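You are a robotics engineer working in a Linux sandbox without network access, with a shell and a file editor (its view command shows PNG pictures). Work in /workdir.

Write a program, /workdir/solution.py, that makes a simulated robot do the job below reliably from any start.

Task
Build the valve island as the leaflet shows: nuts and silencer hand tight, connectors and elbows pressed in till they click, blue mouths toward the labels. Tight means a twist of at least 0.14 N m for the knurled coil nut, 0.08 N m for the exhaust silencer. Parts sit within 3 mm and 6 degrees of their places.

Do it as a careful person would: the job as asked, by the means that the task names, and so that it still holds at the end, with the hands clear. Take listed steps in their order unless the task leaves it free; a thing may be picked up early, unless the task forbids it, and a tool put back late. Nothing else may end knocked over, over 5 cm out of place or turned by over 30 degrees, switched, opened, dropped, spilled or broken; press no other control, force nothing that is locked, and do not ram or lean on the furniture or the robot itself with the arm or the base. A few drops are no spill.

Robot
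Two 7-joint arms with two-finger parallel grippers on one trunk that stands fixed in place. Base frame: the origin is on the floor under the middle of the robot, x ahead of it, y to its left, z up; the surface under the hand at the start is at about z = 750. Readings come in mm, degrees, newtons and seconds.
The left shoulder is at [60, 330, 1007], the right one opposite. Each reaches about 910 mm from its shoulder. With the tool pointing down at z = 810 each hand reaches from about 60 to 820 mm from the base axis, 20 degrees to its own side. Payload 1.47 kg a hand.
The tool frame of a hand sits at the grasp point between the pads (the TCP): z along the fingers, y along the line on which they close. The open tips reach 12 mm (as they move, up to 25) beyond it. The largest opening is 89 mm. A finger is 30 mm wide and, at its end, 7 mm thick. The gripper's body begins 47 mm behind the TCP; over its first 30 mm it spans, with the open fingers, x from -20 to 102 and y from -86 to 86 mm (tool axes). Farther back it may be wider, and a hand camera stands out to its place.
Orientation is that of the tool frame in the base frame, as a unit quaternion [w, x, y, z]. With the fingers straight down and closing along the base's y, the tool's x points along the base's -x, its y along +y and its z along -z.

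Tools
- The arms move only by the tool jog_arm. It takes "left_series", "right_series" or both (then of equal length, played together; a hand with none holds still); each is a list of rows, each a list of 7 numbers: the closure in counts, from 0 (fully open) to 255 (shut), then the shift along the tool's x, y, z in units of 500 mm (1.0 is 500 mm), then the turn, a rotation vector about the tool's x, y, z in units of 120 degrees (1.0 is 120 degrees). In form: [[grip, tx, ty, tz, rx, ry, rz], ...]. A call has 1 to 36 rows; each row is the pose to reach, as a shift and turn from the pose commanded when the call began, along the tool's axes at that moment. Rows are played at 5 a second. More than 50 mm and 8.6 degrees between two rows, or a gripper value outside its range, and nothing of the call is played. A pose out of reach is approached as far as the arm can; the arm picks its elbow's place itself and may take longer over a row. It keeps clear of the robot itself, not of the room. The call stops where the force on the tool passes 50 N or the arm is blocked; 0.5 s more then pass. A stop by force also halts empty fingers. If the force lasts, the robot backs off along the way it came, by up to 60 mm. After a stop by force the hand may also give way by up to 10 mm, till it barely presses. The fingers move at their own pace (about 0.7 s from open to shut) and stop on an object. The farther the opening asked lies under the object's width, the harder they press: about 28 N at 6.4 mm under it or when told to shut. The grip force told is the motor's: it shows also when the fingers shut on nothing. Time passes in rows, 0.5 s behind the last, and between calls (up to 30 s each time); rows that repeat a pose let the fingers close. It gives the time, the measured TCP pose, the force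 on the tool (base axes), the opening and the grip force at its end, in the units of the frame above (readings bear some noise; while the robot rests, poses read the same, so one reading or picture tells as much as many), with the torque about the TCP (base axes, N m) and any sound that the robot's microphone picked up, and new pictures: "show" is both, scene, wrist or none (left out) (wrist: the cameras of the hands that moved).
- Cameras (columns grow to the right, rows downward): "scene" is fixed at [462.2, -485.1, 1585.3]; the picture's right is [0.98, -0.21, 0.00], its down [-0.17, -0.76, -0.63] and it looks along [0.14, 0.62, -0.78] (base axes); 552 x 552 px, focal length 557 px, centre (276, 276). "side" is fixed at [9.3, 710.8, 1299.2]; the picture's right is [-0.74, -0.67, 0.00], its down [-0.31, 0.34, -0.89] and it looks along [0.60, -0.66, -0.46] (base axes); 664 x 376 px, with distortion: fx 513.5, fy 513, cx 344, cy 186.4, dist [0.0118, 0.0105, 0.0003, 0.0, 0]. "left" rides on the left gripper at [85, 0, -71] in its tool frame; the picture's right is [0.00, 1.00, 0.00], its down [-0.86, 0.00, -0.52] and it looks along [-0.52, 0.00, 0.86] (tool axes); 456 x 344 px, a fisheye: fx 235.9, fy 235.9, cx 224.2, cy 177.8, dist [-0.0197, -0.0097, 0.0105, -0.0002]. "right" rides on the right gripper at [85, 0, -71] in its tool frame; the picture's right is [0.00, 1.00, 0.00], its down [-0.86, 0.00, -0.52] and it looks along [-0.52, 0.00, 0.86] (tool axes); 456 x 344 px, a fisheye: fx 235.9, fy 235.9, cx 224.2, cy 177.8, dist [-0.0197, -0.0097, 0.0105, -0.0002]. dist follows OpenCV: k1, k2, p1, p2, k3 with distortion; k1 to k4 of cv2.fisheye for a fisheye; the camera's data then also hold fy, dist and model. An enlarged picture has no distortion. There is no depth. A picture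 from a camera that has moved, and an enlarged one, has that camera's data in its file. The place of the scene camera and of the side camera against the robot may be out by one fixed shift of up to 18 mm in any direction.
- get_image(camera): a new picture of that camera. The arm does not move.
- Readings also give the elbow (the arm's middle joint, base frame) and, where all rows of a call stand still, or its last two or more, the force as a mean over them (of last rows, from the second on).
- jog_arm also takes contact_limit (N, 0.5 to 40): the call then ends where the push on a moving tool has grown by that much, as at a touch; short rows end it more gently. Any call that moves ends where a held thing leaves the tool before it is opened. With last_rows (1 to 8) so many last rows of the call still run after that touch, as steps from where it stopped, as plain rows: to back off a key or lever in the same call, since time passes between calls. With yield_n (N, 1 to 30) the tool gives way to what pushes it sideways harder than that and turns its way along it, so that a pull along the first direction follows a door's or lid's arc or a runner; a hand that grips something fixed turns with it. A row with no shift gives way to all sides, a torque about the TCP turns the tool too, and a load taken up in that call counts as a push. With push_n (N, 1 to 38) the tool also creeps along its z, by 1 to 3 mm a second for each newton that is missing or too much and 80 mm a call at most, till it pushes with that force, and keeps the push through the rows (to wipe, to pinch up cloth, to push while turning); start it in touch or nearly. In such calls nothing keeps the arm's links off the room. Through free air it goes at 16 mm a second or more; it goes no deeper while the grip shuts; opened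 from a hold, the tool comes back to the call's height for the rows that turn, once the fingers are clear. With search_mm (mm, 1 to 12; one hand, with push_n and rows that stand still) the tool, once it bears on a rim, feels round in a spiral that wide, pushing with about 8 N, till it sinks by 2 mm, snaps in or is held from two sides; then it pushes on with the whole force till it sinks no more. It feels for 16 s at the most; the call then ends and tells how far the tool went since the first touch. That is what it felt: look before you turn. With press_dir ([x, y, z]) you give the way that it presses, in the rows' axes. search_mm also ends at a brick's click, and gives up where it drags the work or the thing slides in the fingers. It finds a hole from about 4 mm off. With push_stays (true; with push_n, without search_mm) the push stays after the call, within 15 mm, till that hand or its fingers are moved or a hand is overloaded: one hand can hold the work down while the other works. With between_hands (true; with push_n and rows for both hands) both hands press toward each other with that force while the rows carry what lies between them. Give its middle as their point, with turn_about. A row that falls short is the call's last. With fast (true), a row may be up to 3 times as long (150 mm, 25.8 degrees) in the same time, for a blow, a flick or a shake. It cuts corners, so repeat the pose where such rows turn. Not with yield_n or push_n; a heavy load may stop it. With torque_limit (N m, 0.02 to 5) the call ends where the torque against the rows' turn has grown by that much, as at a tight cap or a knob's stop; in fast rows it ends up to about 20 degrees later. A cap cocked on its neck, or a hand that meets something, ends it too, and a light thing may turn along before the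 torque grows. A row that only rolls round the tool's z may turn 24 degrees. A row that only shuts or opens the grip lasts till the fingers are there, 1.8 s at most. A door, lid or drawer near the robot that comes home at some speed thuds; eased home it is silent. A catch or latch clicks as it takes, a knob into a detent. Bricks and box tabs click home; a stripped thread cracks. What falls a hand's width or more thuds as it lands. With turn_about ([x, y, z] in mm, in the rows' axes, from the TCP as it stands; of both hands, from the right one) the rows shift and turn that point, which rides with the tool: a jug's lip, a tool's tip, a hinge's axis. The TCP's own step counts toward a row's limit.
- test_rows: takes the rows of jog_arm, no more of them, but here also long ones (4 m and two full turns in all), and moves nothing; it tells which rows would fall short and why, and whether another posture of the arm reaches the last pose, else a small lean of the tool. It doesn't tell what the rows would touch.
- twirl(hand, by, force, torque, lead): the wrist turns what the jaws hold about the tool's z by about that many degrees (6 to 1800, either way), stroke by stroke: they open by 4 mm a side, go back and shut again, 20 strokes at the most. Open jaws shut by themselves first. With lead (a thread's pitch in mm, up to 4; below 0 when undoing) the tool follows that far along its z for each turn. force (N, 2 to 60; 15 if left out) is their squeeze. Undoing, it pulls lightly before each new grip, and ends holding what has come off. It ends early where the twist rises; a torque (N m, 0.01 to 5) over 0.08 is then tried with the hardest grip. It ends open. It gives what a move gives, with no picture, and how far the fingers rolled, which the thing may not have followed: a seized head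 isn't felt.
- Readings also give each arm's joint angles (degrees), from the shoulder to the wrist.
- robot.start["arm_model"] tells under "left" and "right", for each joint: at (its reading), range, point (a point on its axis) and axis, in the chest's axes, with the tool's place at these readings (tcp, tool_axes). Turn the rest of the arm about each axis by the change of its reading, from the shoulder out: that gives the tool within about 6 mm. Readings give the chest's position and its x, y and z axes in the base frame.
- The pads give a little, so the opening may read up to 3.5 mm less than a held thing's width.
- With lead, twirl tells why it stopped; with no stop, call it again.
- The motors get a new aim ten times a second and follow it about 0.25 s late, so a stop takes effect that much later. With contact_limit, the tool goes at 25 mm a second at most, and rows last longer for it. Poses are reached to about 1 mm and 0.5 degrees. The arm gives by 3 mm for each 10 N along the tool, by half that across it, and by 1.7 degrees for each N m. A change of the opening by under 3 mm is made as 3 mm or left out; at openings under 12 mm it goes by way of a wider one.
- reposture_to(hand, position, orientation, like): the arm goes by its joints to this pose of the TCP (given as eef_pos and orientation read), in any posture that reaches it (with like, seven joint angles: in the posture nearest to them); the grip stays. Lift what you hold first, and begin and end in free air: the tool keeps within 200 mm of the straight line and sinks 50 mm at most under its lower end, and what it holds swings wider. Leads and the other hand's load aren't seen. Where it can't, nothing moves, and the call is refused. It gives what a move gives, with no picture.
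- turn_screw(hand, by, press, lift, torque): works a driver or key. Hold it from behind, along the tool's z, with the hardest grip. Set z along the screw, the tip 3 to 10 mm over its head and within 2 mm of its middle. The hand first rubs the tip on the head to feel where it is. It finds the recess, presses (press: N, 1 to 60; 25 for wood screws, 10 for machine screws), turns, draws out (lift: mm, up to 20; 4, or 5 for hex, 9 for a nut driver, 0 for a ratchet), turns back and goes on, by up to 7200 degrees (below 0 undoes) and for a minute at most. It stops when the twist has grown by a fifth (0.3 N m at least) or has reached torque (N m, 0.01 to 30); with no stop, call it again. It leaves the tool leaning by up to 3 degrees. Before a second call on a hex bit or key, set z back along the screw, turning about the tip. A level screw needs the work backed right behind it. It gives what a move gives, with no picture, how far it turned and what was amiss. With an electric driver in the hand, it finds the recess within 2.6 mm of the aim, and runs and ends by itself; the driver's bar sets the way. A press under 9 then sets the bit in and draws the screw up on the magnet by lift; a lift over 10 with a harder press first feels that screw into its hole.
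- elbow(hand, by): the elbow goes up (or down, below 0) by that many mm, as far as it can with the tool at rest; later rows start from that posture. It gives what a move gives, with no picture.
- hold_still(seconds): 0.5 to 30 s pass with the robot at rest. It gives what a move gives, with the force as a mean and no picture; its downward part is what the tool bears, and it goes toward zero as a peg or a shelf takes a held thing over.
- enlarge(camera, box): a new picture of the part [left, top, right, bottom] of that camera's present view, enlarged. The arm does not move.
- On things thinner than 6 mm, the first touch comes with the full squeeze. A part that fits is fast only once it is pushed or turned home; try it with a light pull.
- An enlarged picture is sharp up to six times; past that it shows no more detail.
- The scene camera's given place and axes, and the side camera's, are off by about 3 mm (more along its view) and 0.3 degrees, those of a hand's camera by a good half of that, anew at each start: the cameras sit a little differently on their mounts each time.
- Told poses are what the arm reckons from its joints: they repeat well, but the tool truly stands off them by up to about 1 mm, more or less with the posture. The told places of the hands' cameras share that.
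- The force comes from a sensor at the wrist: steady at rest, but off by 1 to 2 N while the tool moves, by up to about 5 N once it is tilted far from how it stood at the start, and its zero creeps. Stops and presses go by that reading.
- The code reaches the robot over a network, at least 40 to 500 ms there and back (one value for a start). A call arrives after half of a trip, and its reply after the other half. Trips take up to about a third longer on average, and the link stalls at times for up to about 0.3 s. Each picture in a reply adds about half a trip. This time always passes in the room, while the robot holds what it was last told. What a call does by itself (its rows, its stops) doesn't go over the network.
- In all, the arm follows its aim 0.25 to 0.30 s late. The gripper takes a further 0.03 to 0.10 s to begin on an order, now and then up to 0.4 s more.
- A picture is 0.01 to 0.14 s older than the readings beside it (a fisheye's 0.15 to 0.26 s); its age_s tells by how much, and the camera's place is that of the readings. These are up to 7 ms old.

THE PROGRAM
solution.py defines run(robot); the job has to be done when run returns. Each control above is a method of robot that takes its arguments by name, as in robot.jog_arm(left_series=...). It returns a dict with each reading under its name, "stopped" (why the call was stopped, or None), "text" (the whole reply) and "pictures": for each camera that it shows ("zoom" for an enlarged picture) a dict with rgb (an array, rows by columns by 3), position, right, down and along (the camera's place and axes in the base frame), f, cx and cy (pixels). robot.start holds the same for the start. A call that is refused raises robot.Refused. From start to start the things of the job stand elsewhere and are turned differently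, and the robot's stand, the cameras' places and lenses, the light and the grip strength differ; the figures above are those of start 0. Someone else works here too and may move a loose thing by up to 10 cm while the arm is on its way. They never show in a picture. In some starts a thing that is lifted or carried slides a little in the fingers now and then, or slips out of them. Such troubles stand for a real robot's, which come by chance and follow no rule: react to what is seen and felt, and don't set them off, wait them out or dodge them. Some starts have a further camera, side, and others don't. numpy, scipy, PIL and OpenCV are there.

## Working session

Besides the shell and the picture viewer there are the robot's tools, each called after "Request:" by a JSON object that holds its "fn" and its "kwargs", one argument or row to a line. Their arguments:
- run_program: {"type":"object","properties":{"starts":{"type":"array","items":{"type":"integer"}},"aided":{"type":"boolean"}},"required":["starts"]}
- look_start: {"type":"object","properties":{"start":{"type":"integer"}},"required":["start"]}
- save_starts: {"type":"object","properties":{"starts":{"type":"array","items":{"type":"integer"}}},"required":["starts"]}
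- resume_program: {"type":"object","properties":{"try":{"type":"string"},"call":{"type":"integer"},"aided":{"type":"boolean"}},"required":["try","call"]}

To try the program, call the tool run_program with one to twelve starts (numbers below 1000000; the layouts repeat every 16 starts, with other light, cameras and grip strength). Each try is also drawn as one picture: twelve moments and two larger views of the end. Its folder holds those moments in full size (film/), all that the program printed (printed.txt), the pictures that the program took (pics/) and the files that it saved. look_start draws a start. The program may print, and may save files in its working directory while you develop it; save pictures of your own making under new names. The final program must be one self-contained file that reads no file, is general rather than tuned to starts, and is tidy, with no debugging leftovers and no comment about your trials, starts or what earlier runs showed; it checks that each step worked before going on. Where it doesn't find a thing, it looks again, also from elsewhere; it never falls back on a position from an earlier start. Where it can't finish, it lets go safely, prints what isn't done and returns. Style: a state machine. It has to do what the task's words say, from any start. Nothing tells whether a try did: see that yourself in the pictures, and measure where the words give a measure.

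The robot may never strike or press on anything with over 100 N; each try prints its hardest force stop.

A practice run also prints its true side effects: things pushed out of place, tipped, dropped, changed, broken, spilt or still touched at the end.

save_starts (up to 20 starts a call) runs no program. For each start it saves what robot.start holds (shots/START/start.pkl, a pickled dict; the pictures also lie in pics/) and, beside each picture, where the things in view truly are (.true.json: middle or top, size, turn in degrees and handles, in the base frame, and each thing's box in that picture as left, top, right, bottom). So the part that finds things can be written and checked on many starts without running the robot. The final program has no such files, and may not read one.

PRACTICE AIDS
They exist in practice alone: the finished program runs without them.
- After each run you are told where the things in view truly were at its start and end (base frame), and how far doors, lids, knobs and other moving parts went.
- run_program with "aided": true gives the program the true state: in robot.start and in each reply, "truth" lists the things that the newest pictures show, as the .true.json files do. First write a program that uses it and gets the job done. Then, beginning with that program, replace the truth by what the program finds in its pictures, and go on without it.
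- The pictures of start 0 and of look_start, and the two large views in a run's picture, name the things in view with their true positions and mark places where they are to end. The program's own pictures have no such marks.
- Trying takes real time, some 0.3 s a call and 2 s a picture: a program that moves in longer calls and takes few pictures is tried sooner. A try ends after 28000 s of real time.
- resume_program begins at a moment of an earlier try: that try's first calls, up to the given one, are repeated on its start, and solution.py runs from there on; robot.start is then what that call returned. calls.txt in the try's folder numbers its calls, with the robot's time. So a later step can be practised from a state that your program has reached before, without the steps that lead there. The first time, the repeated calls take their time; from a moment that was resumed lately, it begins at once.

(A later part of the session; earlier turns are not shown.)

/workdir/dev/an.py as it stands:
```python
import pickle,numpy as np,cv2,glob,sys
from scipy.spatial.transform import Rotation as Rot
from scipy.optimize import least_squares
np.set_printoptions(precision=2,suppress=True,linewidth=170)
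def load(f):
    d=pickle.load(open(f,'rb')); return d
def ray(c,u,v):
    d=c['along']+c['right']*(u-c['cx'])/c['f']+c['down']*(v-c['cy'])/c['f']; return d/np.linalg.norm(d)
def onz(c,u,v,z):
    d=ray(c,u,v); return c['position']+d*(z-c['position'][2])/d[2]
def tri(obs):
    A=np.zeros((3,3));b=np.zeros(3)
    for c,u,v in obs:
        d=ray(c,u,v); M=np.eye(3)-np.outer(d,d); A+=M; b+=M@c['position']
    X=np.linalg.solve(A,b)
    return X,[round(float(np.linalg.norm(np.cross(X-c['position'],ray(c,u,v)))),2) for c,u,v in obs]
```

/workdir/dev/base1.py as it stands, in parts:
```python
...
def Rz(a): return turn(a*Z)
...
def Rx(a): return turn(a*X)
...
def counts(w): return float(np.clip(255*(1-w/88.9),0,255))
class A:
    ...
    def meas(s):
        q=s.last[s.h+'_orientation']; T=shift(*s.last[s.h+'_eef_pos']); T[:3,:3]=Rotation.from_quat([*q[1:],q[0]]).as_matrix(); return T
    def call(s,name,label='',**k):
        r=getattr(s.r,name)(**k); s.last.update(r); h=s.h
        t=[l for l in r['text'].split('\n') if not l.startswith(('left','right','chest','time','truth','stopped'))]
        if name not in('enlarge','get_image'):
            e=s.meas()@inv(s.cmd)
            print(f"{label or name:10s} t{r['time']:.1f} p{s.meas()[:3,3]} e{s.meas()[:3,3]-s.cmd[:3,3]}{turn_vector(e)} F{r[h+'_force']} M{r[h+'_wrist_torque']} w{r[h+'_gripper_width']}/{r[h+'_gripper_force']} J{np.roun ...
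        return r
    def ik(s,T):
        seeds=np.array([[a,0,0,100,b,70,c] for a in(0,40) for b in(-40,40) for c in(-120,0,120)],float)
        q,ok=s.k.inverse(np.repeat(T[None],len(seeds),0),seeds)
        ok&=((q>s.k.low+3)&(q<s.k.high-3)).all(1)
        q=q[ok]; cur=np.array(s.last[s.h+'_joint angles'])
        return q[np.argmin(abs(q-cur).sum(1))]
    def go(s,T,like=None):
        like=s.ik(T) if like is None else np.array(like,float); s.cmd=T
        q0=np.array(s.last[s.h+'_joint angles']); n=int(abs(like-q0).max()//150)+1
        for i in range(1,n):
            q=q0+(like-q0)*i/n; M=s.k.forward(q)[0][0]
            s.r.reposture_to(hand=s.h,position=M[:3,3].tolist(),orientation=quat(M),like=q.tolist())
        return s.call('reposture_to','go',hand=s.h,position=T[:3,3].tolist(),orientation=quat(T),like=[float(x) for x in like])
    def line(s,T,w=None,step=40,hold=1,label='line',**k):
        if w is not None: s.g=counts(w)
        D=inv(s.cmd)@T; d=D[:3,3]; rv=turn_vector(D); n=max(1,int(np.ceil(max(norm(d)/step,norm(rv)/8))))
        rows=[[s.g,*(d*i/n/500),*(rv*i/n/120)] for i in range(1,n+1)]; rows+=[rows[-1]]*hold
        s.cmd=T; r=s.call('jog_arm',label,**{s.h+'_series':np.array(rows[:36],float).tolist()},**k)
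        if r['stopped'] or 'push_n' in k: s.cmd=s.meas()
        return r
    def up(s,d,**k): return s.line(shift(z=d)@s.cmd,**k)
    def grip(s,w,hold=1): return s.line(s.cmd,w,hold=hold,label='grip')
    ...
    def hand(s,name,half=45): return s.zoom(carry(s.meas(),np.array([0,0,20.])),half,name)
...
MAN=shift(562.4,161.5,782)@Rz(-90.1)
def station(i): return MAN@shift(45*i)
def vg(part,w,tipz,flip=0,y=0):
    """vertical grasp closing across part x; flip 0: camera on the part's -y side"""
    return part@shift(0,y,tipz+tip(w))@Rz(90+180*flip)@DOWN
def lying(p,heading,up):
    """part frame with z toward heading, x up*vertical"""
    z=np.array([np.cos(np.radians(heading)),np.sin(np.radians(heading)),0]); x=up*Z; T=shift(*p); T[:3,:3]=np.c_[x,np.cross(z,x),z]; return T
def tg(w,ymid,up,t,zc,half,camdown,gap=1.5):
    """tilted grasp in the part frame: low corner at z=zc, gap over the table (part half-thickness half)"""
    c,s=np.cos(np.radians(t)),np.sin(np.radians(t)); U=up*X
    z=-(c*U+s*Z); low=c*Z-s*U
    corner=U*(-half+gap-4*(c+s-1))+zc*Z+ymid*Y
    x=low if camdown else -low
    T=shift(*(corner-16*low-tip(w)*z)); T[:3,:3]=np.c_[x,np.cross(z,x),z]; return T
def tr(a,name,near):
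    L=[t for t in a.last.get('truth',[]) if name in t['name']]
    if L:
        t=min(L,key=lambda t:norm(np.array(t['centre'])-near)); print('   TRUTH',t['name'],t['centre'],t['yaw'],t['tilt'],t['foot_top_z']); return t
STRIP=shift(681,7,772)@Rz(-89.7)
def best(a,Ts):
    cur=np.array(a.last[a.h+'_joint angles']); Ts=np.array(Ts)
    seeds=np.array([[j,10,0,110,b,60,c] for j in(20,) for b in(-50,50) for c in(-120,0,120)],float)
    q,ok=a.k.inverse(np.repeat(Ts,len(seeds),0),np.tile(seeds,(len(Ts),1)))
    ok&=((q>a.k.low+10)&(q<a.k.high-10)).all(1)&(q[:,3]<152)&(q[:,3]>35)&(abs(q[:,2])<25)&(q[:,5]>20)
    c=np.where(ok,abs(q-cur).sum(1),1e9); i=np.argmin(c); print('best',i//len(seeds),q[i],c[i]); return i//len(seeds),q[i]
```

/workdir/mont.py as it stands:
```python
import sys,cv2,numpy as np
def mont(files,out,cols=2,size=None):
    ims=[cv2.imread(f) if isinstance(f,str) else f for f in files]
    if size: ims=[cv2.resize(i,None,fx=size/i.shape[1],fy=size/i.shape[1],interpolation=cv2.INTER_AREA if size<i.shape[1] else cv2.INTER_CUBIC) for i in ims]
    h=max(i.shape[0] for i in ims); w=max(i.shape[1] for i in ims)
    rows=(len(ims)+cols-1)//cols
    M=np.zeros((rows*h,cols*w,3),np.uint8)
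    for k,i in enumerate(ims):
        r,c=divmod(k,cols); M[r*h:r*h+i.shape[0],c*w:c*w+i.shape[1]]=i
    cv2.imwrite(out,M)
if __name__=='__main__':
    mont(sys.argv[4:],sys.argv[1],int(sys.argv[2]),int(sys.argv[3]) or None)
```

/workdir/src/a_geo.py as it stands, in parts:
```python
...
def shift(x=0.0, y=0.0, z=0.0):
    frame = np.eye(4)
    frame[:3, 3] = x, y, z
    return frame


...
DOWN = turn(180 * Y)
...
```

```bash
cd /workdir/runs/017_start6 && grep -v '^go\|^best' printed.txt | cut -c1-200 | sed 's/ J\[[^]]*\]//' | head -44; python3 ../../mont.py ../../tmp/a.png 5 400 c[2-9].png e[0-6].png
```

```text
line       t28.5 p[563.3 160.7 917.1] e[ 0.6 -0.4 -0.6][ 0.    0.11 -0.  ] F[0.3, 0.0, -0.3] M[0.0, 0.05, -0.01] w31.8/0.0  
line       t32.4 p[393.8  77.7 779.6] e[ 0.04 -0.08  0.11][-0.19 -0.17  0.1 ] F[0.1, -0.2, -0.4] M[0.03, -0.01, 0.01] w39.9/0.1  
grip       t33.6 p[393.8  77.7 779.4] e[ 0.04 -0.08 -0.09][-0.16 -0.17 -0.01] F[0.2, -0.2, -0.2] M[0.04, -0.01, 0.01] w27.3/27.8  
line       t35.0 p[393.2  77.9 879.2] e[-0.56  0.12 -0.29][0.04 0.   0.04] F[-0.1, 0.3, -0.5] M[-0.02, -0.02, -0.03] w27.3/28.0  
line       t39.6 p[470.7 345.7 781.6] e[-0.05 -0.31  0.07][ 0.1   0.06 -0.11] F[0.0, -0.1, -0.3] M[-0.03, 0.02, -0.02] w27.3/27.9  
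line       t41.8 p[470.6 345.8 775.5] e[-0.15 -0.21 -0.03][ 0.1   0.06 -0.11] F[0.2, -0.2, -0.2] M[0.0, 0.03, -0.01] w27.3/27.6  
grip       t43.2 p[470.6 345.8 775.6] e[-0.15 -0.21  0.07][ 0.1   0.06 -0.11] F[0.1, -0.3, -0.1] M[0.0, 0.03, 0.0] w38.1/0.0  
line       t44.4 p[444.5 391.3 805.8] e[-0.27  0.29  0.27][0.16 0.09 0.07] F[-0.2, -0.2, -0.1] M[-0.01, 0.0, 0.02] w38.1/0.0  
   TRUTH coil connector [479.0, 330.0, 763.0] 120.0 0 [750.0, 777.0]
[480. 330.] [  0.   0. 120.]
line       t45.6 p[445.  391.  845.9] e[ 0.23 -0.01  0.37][ 0.18  0.19 -0.09] F[0.0, -0.2, -0.5] M[-0.05, 0.0, -0.01] w38.1/0.1  
line       t49.0 p[477.6 328.7 781. ] e[0.2  0.2  0.08][0.08 0.14 0.02] F[-0.2, 0.0, -0.1] M[0.01, -0.04, 0.0] w35.3/0.0  
grip       t50.2 p[477.6 328.7 781.1] e[0.2  0.2  0.18][0.08 0.14 0.02] F[-0.3, 0.1, 0.0] M[0.0, -0.04, 0.0] w22.0/27.6  
line       t51.4 p[476.8 328.4 851.6] e[-0.6  -0.1   0.68][0.08 0.14 0.02] F[0.1, 0.0, -0.2] M[0.0, 0.01, 0.0] w22.0/27.8  
line       t52.6 p[477.2 328.1 881. ] e[-0.2  -0.4   0.08][0.11 0.03 0.02] F[0.2, -0.2, -0.4] M[0.03, 0.04, 0.0] w22.0/27.8  
line       t58.5 p[596.2 160.7 847. ] e[-0.2  -0.74  0.08][-0.11 -0.11 -0.13] F[0.0, -0.1, -0.4] M[0.01, 0.0, -0.01] w22.0/28.1  
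   TRUTH coil connector [593.0, 162.0, 829.0] -90.0 0 [816.0, 843.0]
line       t61.4 p[596.8 161.  831.9] e[ 0.4  -0.44  9.98][-0.11 -0.11 -0.13] F[-0.1, -0.2, -0.4] M[0.05, 0.02, 0.0] w22.0/28.4 stopped in row 11 (left hand): the force on
   TRUTH coil connector [593.0, 162.0, 814.0] -90.0 0 [801.0, 828.0]
press      t62.8 p[596.8 160.9 832.1] e[ 0.  -0.1  1.7][ 0. -0. -0.] F[-0.4, -0.2, 2.2] M[0.06, 0.05, 0.0] w22.0/27.7  
press      t64.0 p[596.9 160.9 831.7] e[ 0.1 -0.1  2.8][ 0.    0.11 -0.  ] F[-1.8, 0.4, 5.1] M[0.06, 0.1, 0.0] w22.0/27.9  
press      t65.2 p[596.8 160.9 831.5] e[ 0.  -0.1  4.1][ 0.    0.11 -0.  ] F[-2.7, 0.7, 6.8] M[0.08, 0.15, 0.0] w22.0/27.7  
press      t66.4 p[596.8 160.9 831.2] e[ 0.  -0.1  5.3][ 0.11  0.11 -0.  ] F[-3.6, 1.1, 8.7] M[0.08, 0.18, -0.01] w22.0/28.1  
press      t67.6 p[596.7 160.9 831. ] e[-0.1 -0.1  6.6][ 0. -0. -0.] F[-3.0, 0.5, 9.7] M[0.08, 0.17, 0.0] w22.0/28.2  
press      t68.8 p[596.8 160.6 829.6] e[ 0.  -0.4  6.7][ 0.11  0.11 -0.  ] F[-5.1, 1.6, 11.7] M[0.09, 0.24, -0.01] w22.0/27.6  
press      t70.0 p[596.7 160.7 829.3] e[-0.1 -0.3  7.9][ 0. -0. -0.] F[-4.7, 1.2, 12.9] M[0.06, 0.21, -0.01] w22.0/27.2  
press      t71.2 p[596.6 160.7 828.8] e[-0.2 -0.3  8.9][ 0. -0. -0.] F[-5.4, 1.4, 14.5] M[0.07, 0.24, -0.02] w22.0/28.0  
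press      t72.5 p[596.8 160.8 825.3] e[ 0.  -0.2  6.9][ 0. -0. -0.] F[-2.9, 0.6, 10.8] M[0.05, 0.18, 0.0] w22.0/27.8  ['heard: snap']
press      t73.7 p[596.8 160.8 825.3] e[ 0.  -0.2  8.4][ 0. -0. -0.] F[-4.6, 1.2, 13.8] M[0.07, 0.21, -0.01] w22.0/27.6  
press      t74.9 p[596.8 160.8 825.3] e[ 0.  -0.2  9.9][ 0. -0. -0.] F[-5.5, 1.5, 15.5] M[0.07, 0.25, -0.02] w22.0/28.0  
press      t76.1 p[596.8 160.8 825.3] e[ 0.  -0.2 11.4][ 0. -0. -0.] F[-7.2, 2.2, 18.9] M[0.09, 0.32, -0.03] w22.0/28.3  
press      t77.3 p[596.8 160.7 825.3] e[ 0.  -0.3 12.9][ 0. -0. -0.] F[-8.2, 2.4, 20.5] M[0.1, 0.34, -0.04] w22.0/27.8  
press      t78.5 p[596.9 160.7 825.2] e[ 0.1 -0.3 14.3][ 0. -0. -0.] F[-10.0, 3.1, 23.9] M[0.1, 0.36, -0.03] w22.0/27.9  
   TRUTH coil connector [594.0, 161.0, 807.0] -90.0 0 [794.0, 821.0]
line       t79.7 p[596.6 160.8 825.3] e[-0.3  0.1  0.1][ 0.11  0.11 -0.  ] F[-0.3, 0.2, 0.9] M[0.01, 0.0, 0.0] w22.0/28.1  
grip       t80.9 p[596.6 160.9 825.3] e[-0.3  0.2  0.1][ 0. -0. -0.] F[0.0, 0.1, -0.3] M[0.0, 0.02, 0.0] w31.8/0.0  
line       t82.1 p[596.6 160.9 885.7] e[-0.3  0.2  0.5][-0.    0.    0.11] F[0.2, 0.2, -0.5] M[-0.02, 0.04, 0.0] w31.8/0.0  
   TRUTH coil connector [593.0, 162.0, 807.0] -90.0 0 [794.0, 821.0]
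line       t83.3 p[597.2 160.5 916. ] e[ 0.3 -0.2  0.8][-0.   -0.11  0.  ] F[0.0, 0.0, -0.1] M[0.0, 0.01, -0.01] w31.8/0.0  
line       t85.9 p[663.8 146.4 776.1] e[-0.4  -0.03 -0.1 ][-0.23 -0.01  0.13] F[0.3, -0.2, -0.1] M[0.03, 0.04, -0.01] w42.0/0.0  
grip       t87.1 p[663.9 146.4 776.4] e[-0.3  -0.03  0.2 ][-0.23 -0.12  0.13] F[0.2, -0.1, -0.1] M[0.01, 0.04, 0.0] w28.7/27.9  
line       t88.5 p[664.6 146.4 877.1] e[ 0.4  -0.03  0.9 ][-0.23 -0.12  0.13] F[0.3, 0.1, -0.4] M[0.0, 0.05, 0.01] w28.7/27.3  
line       t92.1 p[510.2 338.3 776.6] e[-0.02 -0.12  0.1 ][-0.11  0.03  0.34] F[0.1, 0.2, 0.8] M[-0.02, 0.02, 0.0] w28.7/28.1  
grip       t93.3 p[510.  338.2 776.6] e[-0.22 -0.22  0.1 ][-0.11  0.03 -0.02] F[0.0, 0.0, -0.1] M[0.0, 0.01, -0.01] w41.6/0.2  
```

View /workdir/tmp/a.png

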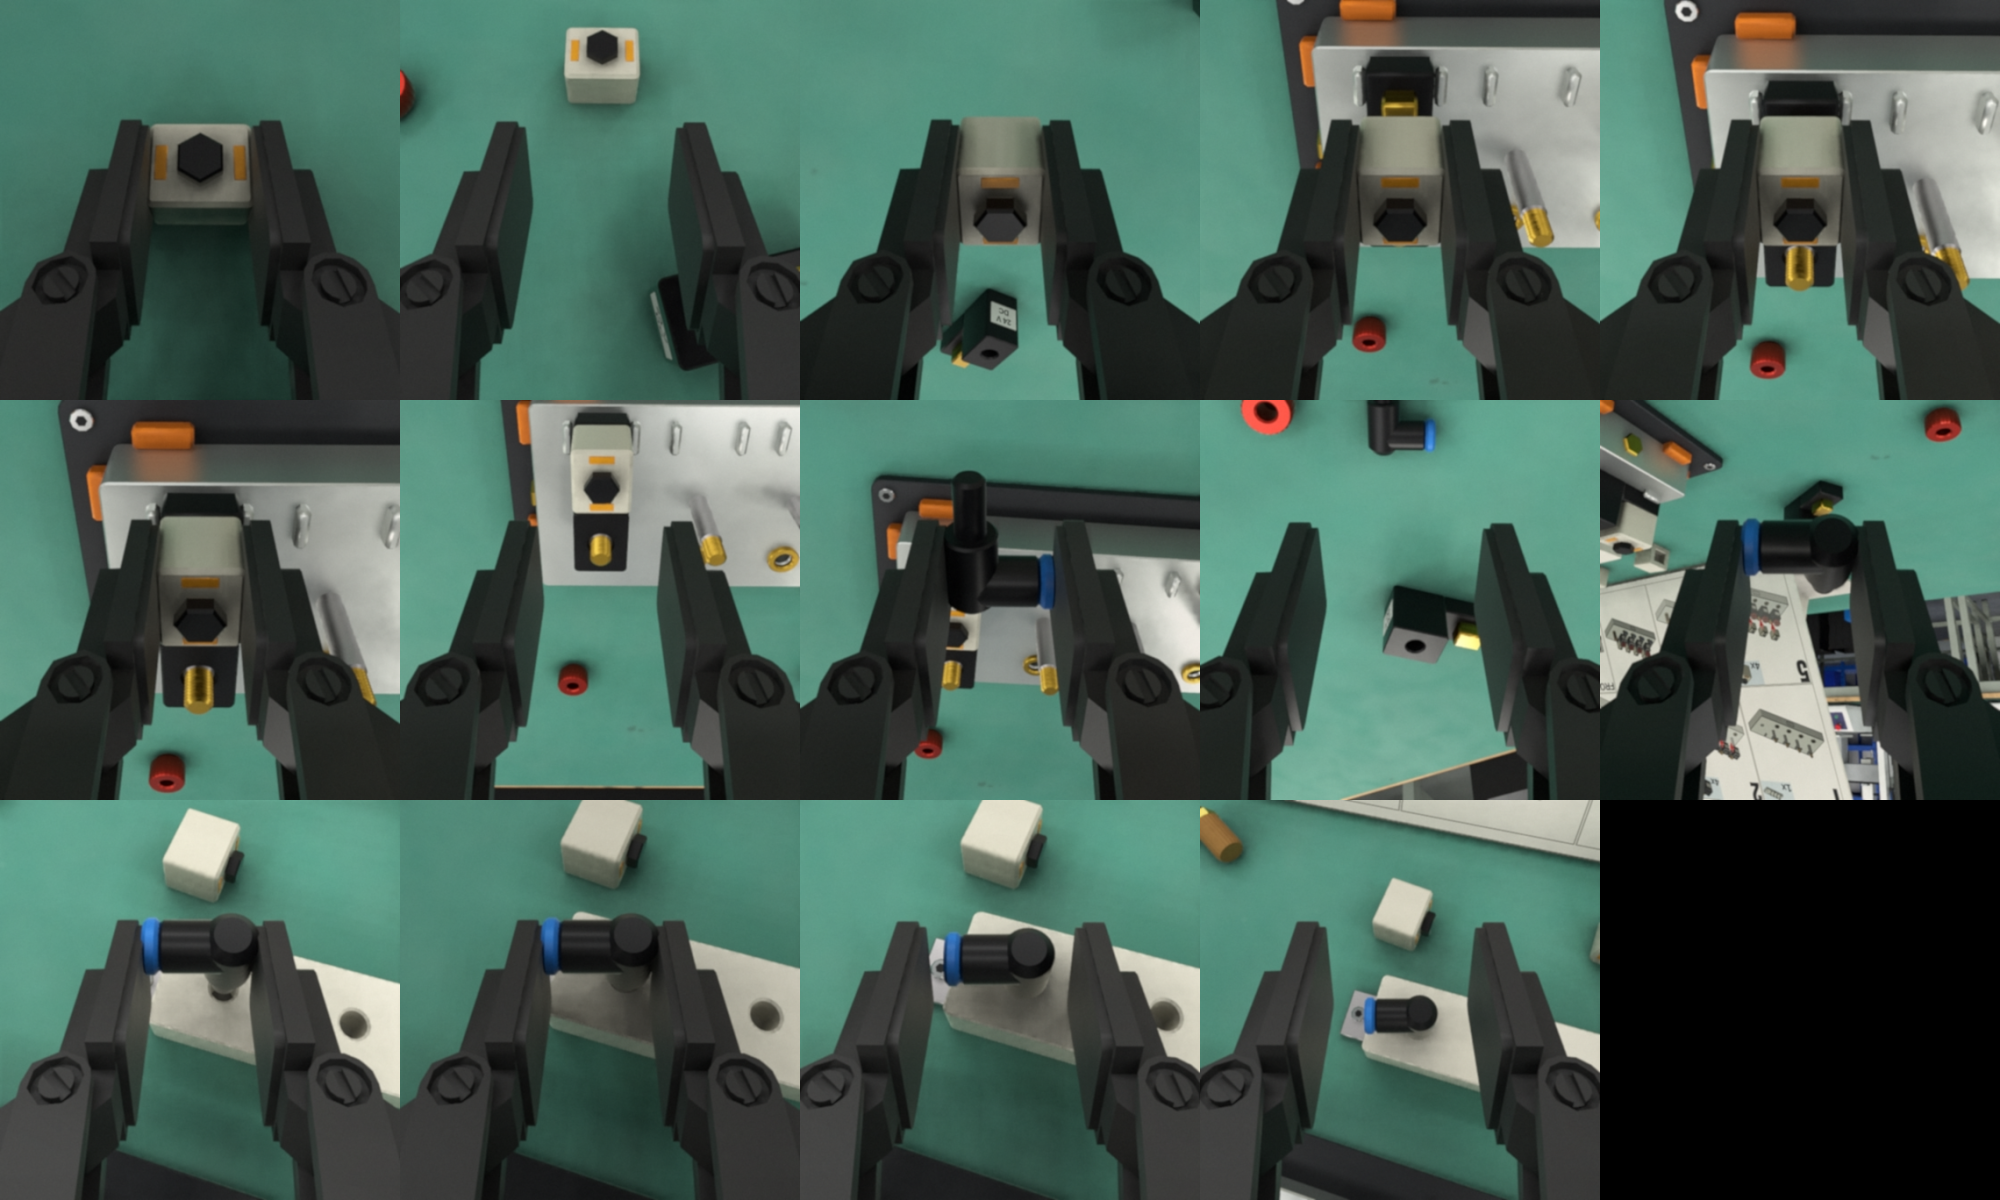

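```bash
cd /workdir && tail -1 runs/017_start6/calls.txt && cat > dev/e9.py <<'EOF'
def run(robot):
    a=A(robot,'left',g=counts(38))
    a.up(40)
    S=shift(681,7.3,756)@Rz(-164.4)
    Gs=[vg(np.eye(4),13.5,22,f,-3) for f in(0,1)]; i,q=best(a,[shift(z=60)@S@G for G in Gs]); G=Gs[i]
    a.go(shift(z=60)@S@G,q); a.line(S@G,26); a.grip(0); a.up(90); a.hand('e0')
    T=station(0)@shift(0,-32,3)@G
    a.go(shift(z=70)@T); a.line(shift(z=4)@T); a.hand('e1'); tr(a,'elbow',T[:3,3])
    a.line(shift(z=-16)@T,step=1,contact_limit=4); a.hand('e2'); tr(a,'elbow',T[:3,3])
    for i in range(3):
        a.line(a.cmd,hold=9,push_n=15+5*i,label='push'); tr(a,'elbow',T[:3,3])
    a.hand('e3'); tr(a,'elbow',T[:3,3])
    a.line(shift(z=4)@a.meas(),step=1,label='pull'); a.line(shift(z=-4)@a.cmd);  a.grip(24); a.up(70); a.hand('e4'); tr(a,'elbow',T[:3,3]); a.up(30)
    # silencer
    P=lying([764.5,165.5,758],239,1); G=tg(16,0,1,0,42,8,False)
    a.go(shift(z=100)@P@G,best(a,[shift(z=100)@P@G])[1]); a.hand('s0',70); a.line(P@G,30); a.grip(0); a.up(100); a.hand('s1')
    P=lying([540,330,758],90,1); a.go(shift(z=100)@P@G,best(a,[shift(z=100)@P@G])[1]); a.line(shift(z=.3)@P@G); a.grip(30); a.up(90); a.hand('s2',70)
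    G=tg(16,0,1,30,37,8,True)
    a.go(shift(z=60)@P@G,best(a,[shift(z=60)@P@G])[1]); a.line(P@G); a.grip(0); a.up(150); a.hand('s3')
    Ss=[STRIP@shift(168,0,0)@Rz(y) for y in range(0,360,15)]; i,q=best(a,[shift(z=70)@S@G for S in Ss]); S=Ss[i]
    a.go(shift(z=120)@S@G,q); a.line(shift(z=4)@S@G); a.hand('s4'); a.line(shift(z=-8)@S@G,step=1,contact_limit=3); a.hand('s5'); a.grip(26); a.up(70); a.hand('s6')
EOF
cat src/a_geo.py dev/base1.py dev/e9.py > solution.py; python3 - <<'EOF'
exec(open('/workdir/solution.py').read())
class R: start=pickle.load(open('/workdir/shots/6/start.pkl','rb'))
a=A(R,'left')
G=tg(16,0,1,30,37,8,True)
Ss=[STRIP@shift(168,0,0)@Rz(y) for y in range(0,360,15)]; i,q=best(a,[shift(z=70)@S@G for S in Ss]); print(Ss[i]@G)
P=lying([540,330,758],90,1);best(a,[shift(z=60)@P@G])
P=lying([764.5,165.5,758],239,1); G=tg(16,0,1,0,42,8,False);best(a,[shift(z=100)@P@G]); print(P@G)
EOF
```

```text
85 114.1 s enlarge
best 13 [  30.88   48.31   -0.03   77.61   86.35   36.94 -111.05] 368.5493788481624
[[   0.13   -0.96    0.23  676.17]
 [  -0.48   -0.26   -0.84 -140.12]
 [   0.87    0.     -0.5   807.62]
 [   0.      0.      0.      1.  ]]
best 0 [-15.29  18.38  -0.51 117.49  34.65  58.26  51.95] 434.40328529946174
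best 0 [14.98 69.56  0.7  22.92 -0.65 87.4  74.27] 1000000000.0
[[  0.52   0.86   0.   751.11]
 [  0.86  -0.52   0.   143.21]
 [  0.     0.    -1.   776.45]
 [  0.     0.     0.     1.  ]]
```

```bash
cd /workdir && sed -i 's/G=tg(16,0,1,0,42,8,False)/G=tg(16,0,1,15,40,8,True)/' dev/e9.py && cat src/a_geo.py dev/base1.py dev/e9.py > solution.py; python3 - <<'EOF'
exec(open('/workdir/solution.py').read())
class R: start=pickle.load(open('/workdir/shots/6/start.pkl','rb'))
a=A(R,'left')
P=lying([764.5,165.5,758],239,1); G=tg(16,0,1,15,40,8,True);best(a,[shift(z=100)@P@G]); print(P@G)
P=lying([540,330,758],90,1);best(a,[shift(z=100)@P@G])
EOF
```

```text
best 0 [ 20.66  56.51  -1.32  47.93 -14.24  73.15 -97.17] 292.4433126850124
[[ -0.5   -0.86   0.13 748.53]
 [ -0.83   0.52   0.22 138.93]
 [ -0.26   0.    -0.97 778.84]
 [  0.     0.     0.     1.  ]]
best 0 [ -7.77  10.1   -1.82 120.13  18.83  53.83  68.74] 420.06198760958796
```

Request:
{"fn": "resume_program", "kwargs": {
  "try": "017_start6",
  "call": 84,
  "aided": true
}}

```text
start 6: the program ran to its end; ended at 179 s after 47 calls; force stops 0; side effects: none; picture: runs/018_start6/film.png
truly, at the start (base frame, mm): valve coil middle [707.0, 233.0, 765.0], turned 31.0 degrees; valve coil middle [398.0, 377.0, 765.0], turned 133.0 degrees; valve coil middle [654.0, 416.0, 765.0], turned -92.0 degrees; valve coil middle [497.0, 321.0, 765.0], turned -67.0 degrees; knurled coil nut middle [396.0, 8.0, 756.0], turned 139.0 degrees; knurled coil nut middle [399.0, 180.0, 756.0], turned -107.0 degrees; knurled coil nut middle [647.0, 355.0, 756.0], turned 106.0 degrees; knurled coil nut middle [546.0, 381.0, 756.0], turned -36.0 degrees; coil connector middle [732.0, 27.0, 761.0],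 turned -96.0 degrees; coil connector middle [405.0, 82.0, 761.0], turned 114.0 degrees; coil connector middle [737.0, -258.0, 761.0], turned 137.0 degrees; coil connector middle [745.0, -82.0, 761.0], turned 171.0 degrees; air elbow middle [674.0, 147.0, 757.0], turned 94.0 degrees; air elbow middle [495.0, -176.0, 757.0], turned -135.0 degrees; air elbow middle [438.0, -249.0, 757.0], turned -2.0 degrees; air elbow middle [607.0, -147.0, 757.0], turned -162.0 degrees
truly, at the end (base frame, mm): valve coil middle [707.0, 233.0, 765.0], turned 31.0 degrees; valve coil middle [398.0, 377.0, 765.0], turned 133.0 degrees; valve coil middle [654.0, 416.0, 765.0], turned -92.0 degrees; valve coil middle [577.0, 162.0, 797.0], turned -91.0 degrees; knurled coil nut middle [396.0, 8.0, 756.0], turned 139.0 degrees; knurled coil nut middle [399.0, 180.0, 756.0], turned -107.0 degrees; knurled coil nut middle [647.0, 355.0, 756.0], turned 106.0 degrees; knurled coil nut middle [545.0, 383.0, 756.0], turned -37.0 degrees; coil connector middle [732.0, 27.0, 761.0], turned -96.0 degrees; coil connector middle [593.0, 161.0, 807.0], turned -90.0 degrees; coil connector middle [737.0, -258.0, 761.0], turned 137.0 degrees; coil connector middle [745.0, -82.0, 761.0], turned 171.0 degrees; air elbow middle [523.0, 162.0, 789.0], turned -90.0 degrees; air elbow middle [495.0, -176.0, 757.0], turned -135.0 degrees; air elbow middle [438.0, -249.0, 757.0], turned -2.0 degrees; air elbow middle [607.0, -147.0, 757.0], turned -162.0 degrees
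43 -0.33  0.06][-0.14 -0.   -0.14] F[-0.2, -0.1, -0.6] M[0.03, -0.02, 0.0] w16.1/27.6 J[20, 56, 1, 48, -16, 73, -96]  
best 0 [ -9.34  10.12  -0.16 120.13  18.48  53.75  68.99] 368.03228442793153
go         t159.6 p[540.1 360.7 878.6] e[ 0.1  -0.3  -0.24][0.14 0.25 0.05] F[-0.2, -0.5, -0.3] M[0.07, -0.02, 0.0] w16.1/27.6 J[-7, 10, -2, 120, 19, 54, 69]  
line       t161.0 p[539.5 361.  778.9] e[-0.5  -0.   -0.24][ 0.13  0.22 -0.19] F[0.1, 0.2, 0.4] M[0.01, 0.05, -0.01] w16.1/27.4 J[-8, 21, -1, 123, 24, 40, 63]  
grip       t162.2 p[539.5 360.8 778.9] e[-0.5  -0.2  -0.24][ 0.13  0.22 -0.19] F[0.1, -0.1, -0.1] M[0.0, 0.03, 0.0] w29.7/0.1 J[-8, 21, -1, 123, 24, 40, 63]  
line       t163.7 p[539.9 360.6 869.2] e[-0.1  -0.4   0.06][ 0.13  0.08 -0.01] F[0.0, -0.5, -0.2] M[0.05, 0.02, -0.01] w29.7/0.1 J[-7, 11, -3, 121, 19, 53, 68]  
best 0 [-15.26  18.39  -0.51 117.46  34.65  58.27  51.96] 58.54489489045079
go         t165.2 p[540.2 364.8 840.2] e[ 0.2  -0.82  0.56][0.16 0.04 0.16] F[0.0, 0.0, -0.5] M[-0.06, 0.01, 0.0] w29.7/0.1 J[-14, 18, -2, 117, 35, 58, 52]  
line       t166.4 p[539.9 365.6 779.4] e[-0.1  -0.02 -0.24][0.26 0.14 0.21] F[0.0, -0.1, -0.1] M[-0.02, 0.01, 0.0] w29.7/0.1 J[-14, 26, -1, 118, 38, 52, 47]  
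grip       t167.6 p[540.  365.5 779.7] e[ 0.   -0.12  0.06][0.18 0.06 0.23] F[0.1, -0.2, 0.4] M[-0.03, 0.01, -0.01] w15.7/27.8 J[-14, 26, -1, 118, 38, 52, 47]  
line       t169.2 p[540.2 365.7 930.3] e[0.2  0.08 0.66][ 0.    0.11 -0.2 ] F[-0.1, -0.3, -0.6] M[0.01, 0.0, 0.0] w15.7/27.6 J[-14, 10, -3, 113, 31, 70, 59]  
best 19 [ 54.13  58.81  -5.73  59.92 -66.13  54.91 105.53] 330.889389019691
go         t172.1 p[ 660.4 -167.5  927.5] e[-0.6  -0.79 -0.12][-0.16  0.02  0.15] F[-0.4, -0.2, -1.1] M[0.06, -0.1, -0.01] w15.7/28.2 J[54, 55, -5, 60, -64, 57, 101]  
line       t173.6 p[ 660.7 -167.1  811.6] e[-0.3  -0.39 -0.02][-0.21  0.07 -0.02] F[-0.3, -0.5, -0.5] M[0.06, -0.04, 0.05] w15.7/27.6 J[55, 66, -8, 57, -67, 52, 110]  
line       t176.0 p[ 660.5 -166.9  807.1] e[-0.5  -0.19  7.48][-0.16  0.17 -0.11] F[-0.7, -0.3, -0.2] M[0.05, -0.02, 0.05] w15.7/27.7 J[55, 66, -8, 57, -67, 52, 110] stopped in row 8 (left hand): the force on the tool changed  
grip       t177.3 p[ 660.9 -166.8  807.4] e[0.4 0.1 0.3][ 0.  0. -0.] F[0.0, -0.4, -0.4] M[0.06, -0.04, 0.05] w25.5/0.1 J[55, 66, -8, 57, -67, 52, 110]  
line       t178.6 p[ 661.1 -166.7  877.5] e[0.6 0.2 0.4][ 0.  0. -0.] F[-0.2, 0.2, -0.4] M[0.01, -0.06, -0.03] w25.5/0.1 J[55, 59, -7, 60, -65, 54, 105]
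```

```bash
cd /workdir/runs/018_start6 && grep -v '^go\|^best' printed.txt | cut -c1-300 | sed 's/ J\[[^]]*\]//' | head -24; python3 ../../mont.py ../../tmp/a.png 4 450 e[0-6].png s[0-6].png
```

```text
line       t115.2 p[656.8   8.3 909.1] e[-0.4  0.   0.4][-0.09 -0.07 -0.04] F[0.1, 0.0, -0.5] M[0.03, -0.05, -0.01] w37.4/0.0  
line       t119.0 p[679.9  10.1 802.4] e[-0.29 -0.09 -0.51][-0.02  0.16 -0.23] F[0.2, 0.0, -0.1] M[0.0, 0.03, 0.0] w25.5/0.1  
grip       t120.4 p[680.   10.  802.8] e[-0.19 -0.19 -0.11][-0.02  0.16 -0.23] F[0.0, -0.1, 0.5] M[0.0, 0.0, 0.0] w14.0/27.8  
line       t121.9 p[680.2   9.9 893.5] e[ 0.01 -0.29  0.59][-0.02  0.16 -0.23] F[0.3, 0.1, -0.4] M[-0.03, 0.06, -0.01] w14.0/27.8  
line       t130.6 p[527.1 161.7 835.7] e[-0.3   0.14 -0.21][-0.   -0.23  0.1 ] F[-0.3, 0.1, -0.2] M[-0.01, -0.05, 0.0] w14.0/27.8  
   TRUTH air elbow [522.0, 162.0, 808.0] -89.0 1 [788.0, 829.0]
line       t133.0 p[527.7 161.4 830.4] e[ 0.3  -0.16 14.49][-0.   -0.23  0.21] F[0.1, -0.1, 0.0] M[0.03, 0.03, 0.0] w14.0/27.6 stopped in row 8 (left hand): the force on the tool changed  
   TRUTH air elbow [523.0, 162.0, 803.0] -89.0 1 [783.0, 824.0]
push       t135.8 p[527.9 161.1 830.3] e[ 0.2 -0.3 -0.1][ 0.   -0.11 -0.  ] F[-5.7, 1.7, 14.4] M[0.11, 0.23, 0.01] w14.0/27.7  
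   TRUTH air elbow [523.0, 162.0, 803.0] -89.0 0 [783.0, 823.0]
push       t138.4 p[527.6 160.9 817. ] e[ -0.3  -0.2 -13.3][-0.    0.23  0.  ] F[-6.5, 2.4, 15.1] M[0.09, 0.28, 0.01] w14.0/28.0  
   TRUTH air elbow [522.0, 162.0, 790.0] -89.0 0 [770.0, 810.0]
push       t141.0 p[528.1 160.9 815. ] e[ 0.5  0.  -2. ][-0.11 -0.46 -0.  ] F[-10.7, 3.3, 24.3] M[0.16, 0.16, 0.02] w14.0/28.3  ['heard: snap']
   TRUTH air elbow [523.0, 162.0, 789.0] -90.0 0 [769.0, 809.0]
   TRUTH air elbow [523.0, 162.0, 789.0] -90.0 0 [769.0, 809.0]
pull       t143.0 p[528.2 160.9 814.9] e[ 0.1  0.  -4.1][ 0.    0.11 -0.11] F[-7.0, 1.9, 16.9] M[0.12, 0.08, 0.0] w14.0/28.1  
line       t144.0 p[528.2 160.9 814.9] e[ 0.1  0.  -0.1][-0.  0. -0.] F[-10.8, 3.4, 24.6] M[0.14, 0.17, 0.01] w14.0/28.2  
grip       t145.7 p[528.3 160.8 814.8] e[ 0.2 -0.1 -0.2][-0.  0. -0.] F[0.0, -0.1, -0.2] M[0.01, 0.0, 0.0] w23.4/0.0  
line       t146.9 p[528.  161.4 871.9] e[ -0.1   0.5 -13.1][-0.12  0.69 -0.  ] F[0.0, -0.1, -0.2] M[0.02, 0.0, 0.0] w23.4/0.1  
   TRUTH air elbow [523.0, 162.0, 789.0] -90.0 0 [769.0, 809.0]
line       t148.0 p[528.6 160.9 902.3] e[  0.5   0.  -12.7][-0.12  0.69 -0.  ] F[0.0, -0.3, -0.3] M[0.04, 0.01, -0.01] w23.4/0.0  
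line       t151.8 p[748.2 138.5 778.7] e[-0.33 -0.43 -0.14][-0.06  0.05 -0.03] F[-0.2, -0.1, 0.2] M[0.01, -0.03, -0.01] w29.7/0.1  
grip       t153.0 p[748.4 138.3 778.7] e[-0.13 -0.63 -0.14][-0.06  0.05 -0.03] F[-0.1, -0.2, -0.1] M[0.04, -0.03, 0.0] w16.1/28.0  
line       t154.6 p[748.1 138.6 878.9] e[-0.43 -0.33  0.06][-0.14 -0.   -0.14] F[-0.2, -0.1, -0.6] M[0.03, -0.02, 0.0] w16.1/27.6  
```

View /workdir/tmp/a.png

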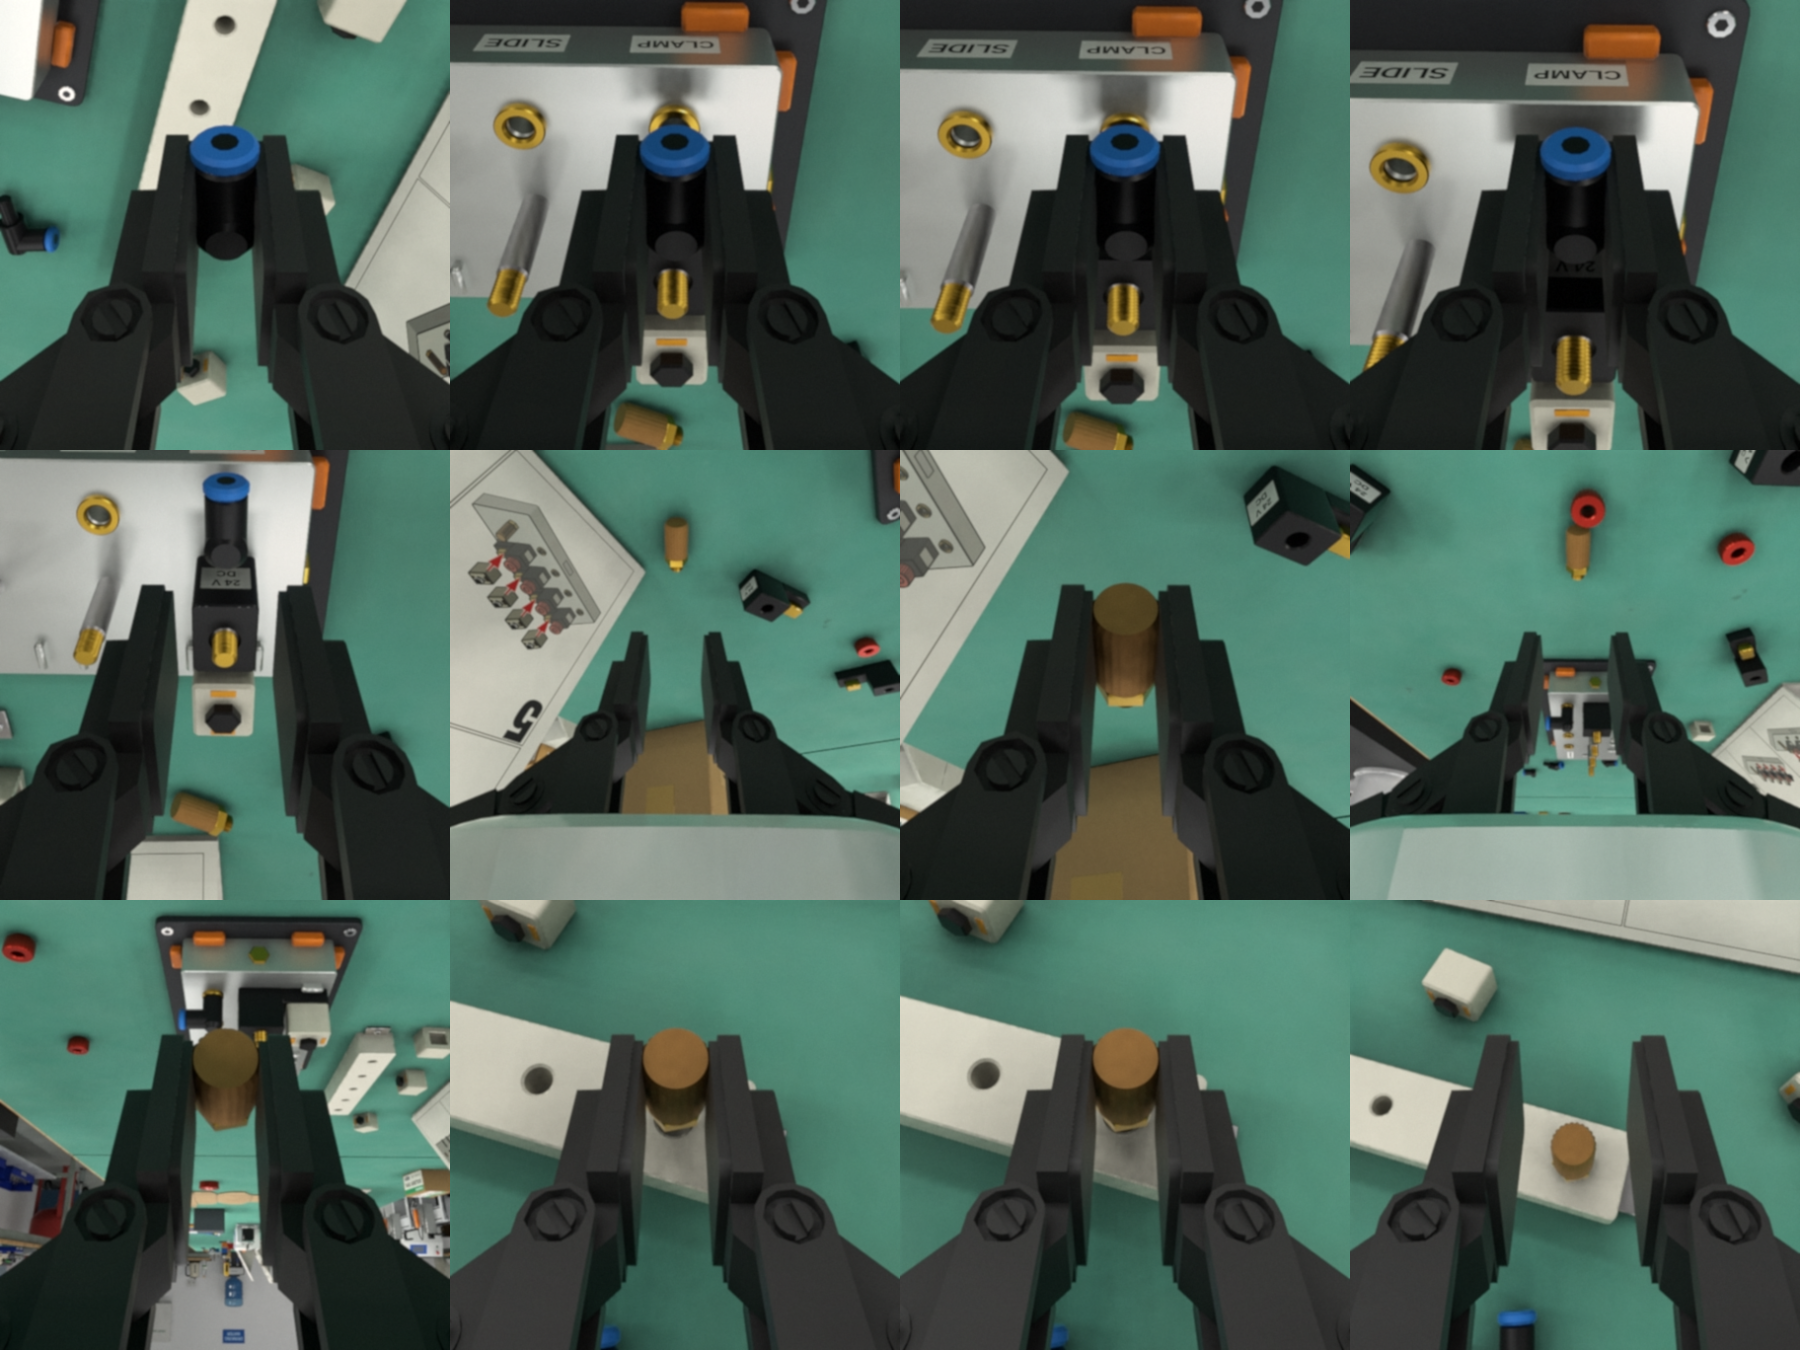

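```bash
cd /workdir && tail -1 runs/018_start6/calls.txt && python3 - <<'EOF'
import sys; sys.path.insert(0,'dev')
from an import *
c=load('runs/018_start6/s6.pkl')['pic']
im=c['rgb']; cv2.imwrite('tmp/a.png',cv2.resize(im[200:340,160:300,::-1],None,fx=5,fy=5,interpolation=cv2.INTER_CUBIC))
print(onz(c,(1573-1350)*456/450,(1143-900)*456/450,803.7))
c=load('runs/018_start6/s4.pkl')['pic']
print(onz(c,(538-450)*456/450,(1081-900)*456/450,772))
c=load('runs/018_start6/s6.pkl')['pic']
print(onz(c,(1381-1350)*456/450,(1105-900)*456/450,772))
EOF
```

```text
131 178.7 s enlarge
[ 680.67 -160.08  803.7 ]
[ 680.06 -118.77  772.  ]
[681.07 -75.86 772.  ]
```

```bash
cd /workdir && cat > dev/e10.py <<'EOF'
def roll(a,deg,dz=0,w=None,label='roll',**k):
    if w is not None: a.g=counts(w)
    n=int(np.ceil(abs(deg)/23.9)); rows=[[a.g,0,0,dz*i/n/500,0,0,deg*i/n/120] for i in range(1,n+1)]
    a.cmd=a.cmd@shift(z=dz)@Rz(deg); r=a.call('jog_arm',label,left_series=np.array(rows,float).tolist(),**k)
    if r['stopped']: a.cmd=a.meas()
    print('     ',[l for l in r['text'].split('\n') if 'allow' in l or 'stopped' in l or 'short' in l])
    return r
def run(robot):
    a=A(robot,'left',g=counts(26))
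    a.up(60)
    S=shift(680.7,-160.1,764.7)@Rz(-90); G=vg(np.eye(4),16,18,1)
    r=a.r.test_rows(left_series=[[0,0,0,0,0,0,0]])
    a.go(shift(z=40)@S@Rx(0)@G,a.ik(shift(z=40)@S@G)); a.line(S@G,28); a.grip(0); a.up(70); a.hand('s0')
    T=MAN@shift(181,-6,0)@Rz(110)@G
    a.go(shift(z=70)@T,[35,20,0,100,0,55,150]); a.line(shift(z=4)@T); a.hand('s1')
    a.line(shift(z=-9)@T,step=1,contact_limit=4); a.hand('s2')
    for i in range(9):
        r=roll(a,300,0.8,torque_limit=.05)
        if r['stopped']: break
        a.grip(23,hold=0); roll(a,-300,label='back'); a.grip(0,hold=0)
    a.hand('s3')
    a.call('twirl',hand='left',by=360,force=15,torque=.11,lead=1.); a.cmd=a.meas(); a.hand('s4'); a.up(50); a.hand('s5')
EOF
cat src/a_geo.py dev/base1.py dev/e10.py > solution.py;  python3 - <<'EOF'
exec(open('/workdir/solution.py').read())
class R: start=pickle.load(open('/workdir/shots/6/start.pkl','rb'))
a=A(R,'left')
S=shift(680.7,-160.1,764.7)@Rz(-90); G=vg(np.eye(4),16,18,1)
print(a.ik(MAN@shift(181,-6,70)@Rz(110)@G))
print(a.ik(shift(z=40)@S@G))
EOF
```

```text
[ 35.36  30.03  -0.24  88.05   0.13  61.93 145.01]Traceback (most recent call last):
  File "<stdin>", line 6, in <module>
  File "<string>", line 126, in ik
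    return _wrapfunc(a, 'argmin', axis=axis, out=out, **kwds)
    return bound(*args, **kwds)
ValueError: attempt to get argmin of an empty sequence
```

```bash
cd /workdir && python3 - <<'EOF'
s=open('dev/e10.py').read()
s=s.replace("""    a.up(60)
""","""    a.up(120); a.go(shift(300,450,1000)@DOWN@Rz(180),[-20,-30,0,130,0,70,0])
    last=a.last; a=A(robot,'right',g=0); a.last.update(last); a.cmd=a.meas()
""").replace("    r=a.r.test_rows(left_series=[[0,0,0,0,0,0,0]])\n","").replace("left_series=","right_series=").replace("hand='left'","hand='right'")
s=s.replace("a.go(shift(z=40)@S@Rx(0)@G,a.ik(shift(z=40)@S@G))","a.go(shift(z=90)@S@G)")
s=s.replace("Rz(110)@G","Rz(-178)@G").replace("[35,20,0,100,0,55,150]","[32,20,0,100,0,55,-150]")
open('dev/e10.py','w').write(s)
EOF
cat src/a_geo.py dev/base1.py dev/e10.py > solution.py;  python3 - <<'EOF'
exec(open('/workdir/solution.py').read())
class R: start=pickle.load(open('/workdir/shots/6/start.pkl','rb'))
a=A(R,'right')
S=shift(680.7,-160.1,764.7)@Rz(-90); G=vg(np.eye(4),16,18,1)
print(a.ik(MAN@shift(181,-6,70)@Rz(-178)@G),a.ik(MAN@shift(181,-6,70)@Rz(-178)@G@Rz(20)))
print(a.ik(shift(z=40)@S@G))
EOF
```

```text
[  32.22   25.79   -0.19   94.6     0.1    59.61 -149.93] [  32.21   25.79   -0.18   94.6     0.09   59.61 -129.93]
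[15.69 40.8  -0.52 78.54  0.39 60.66 15.08]
```

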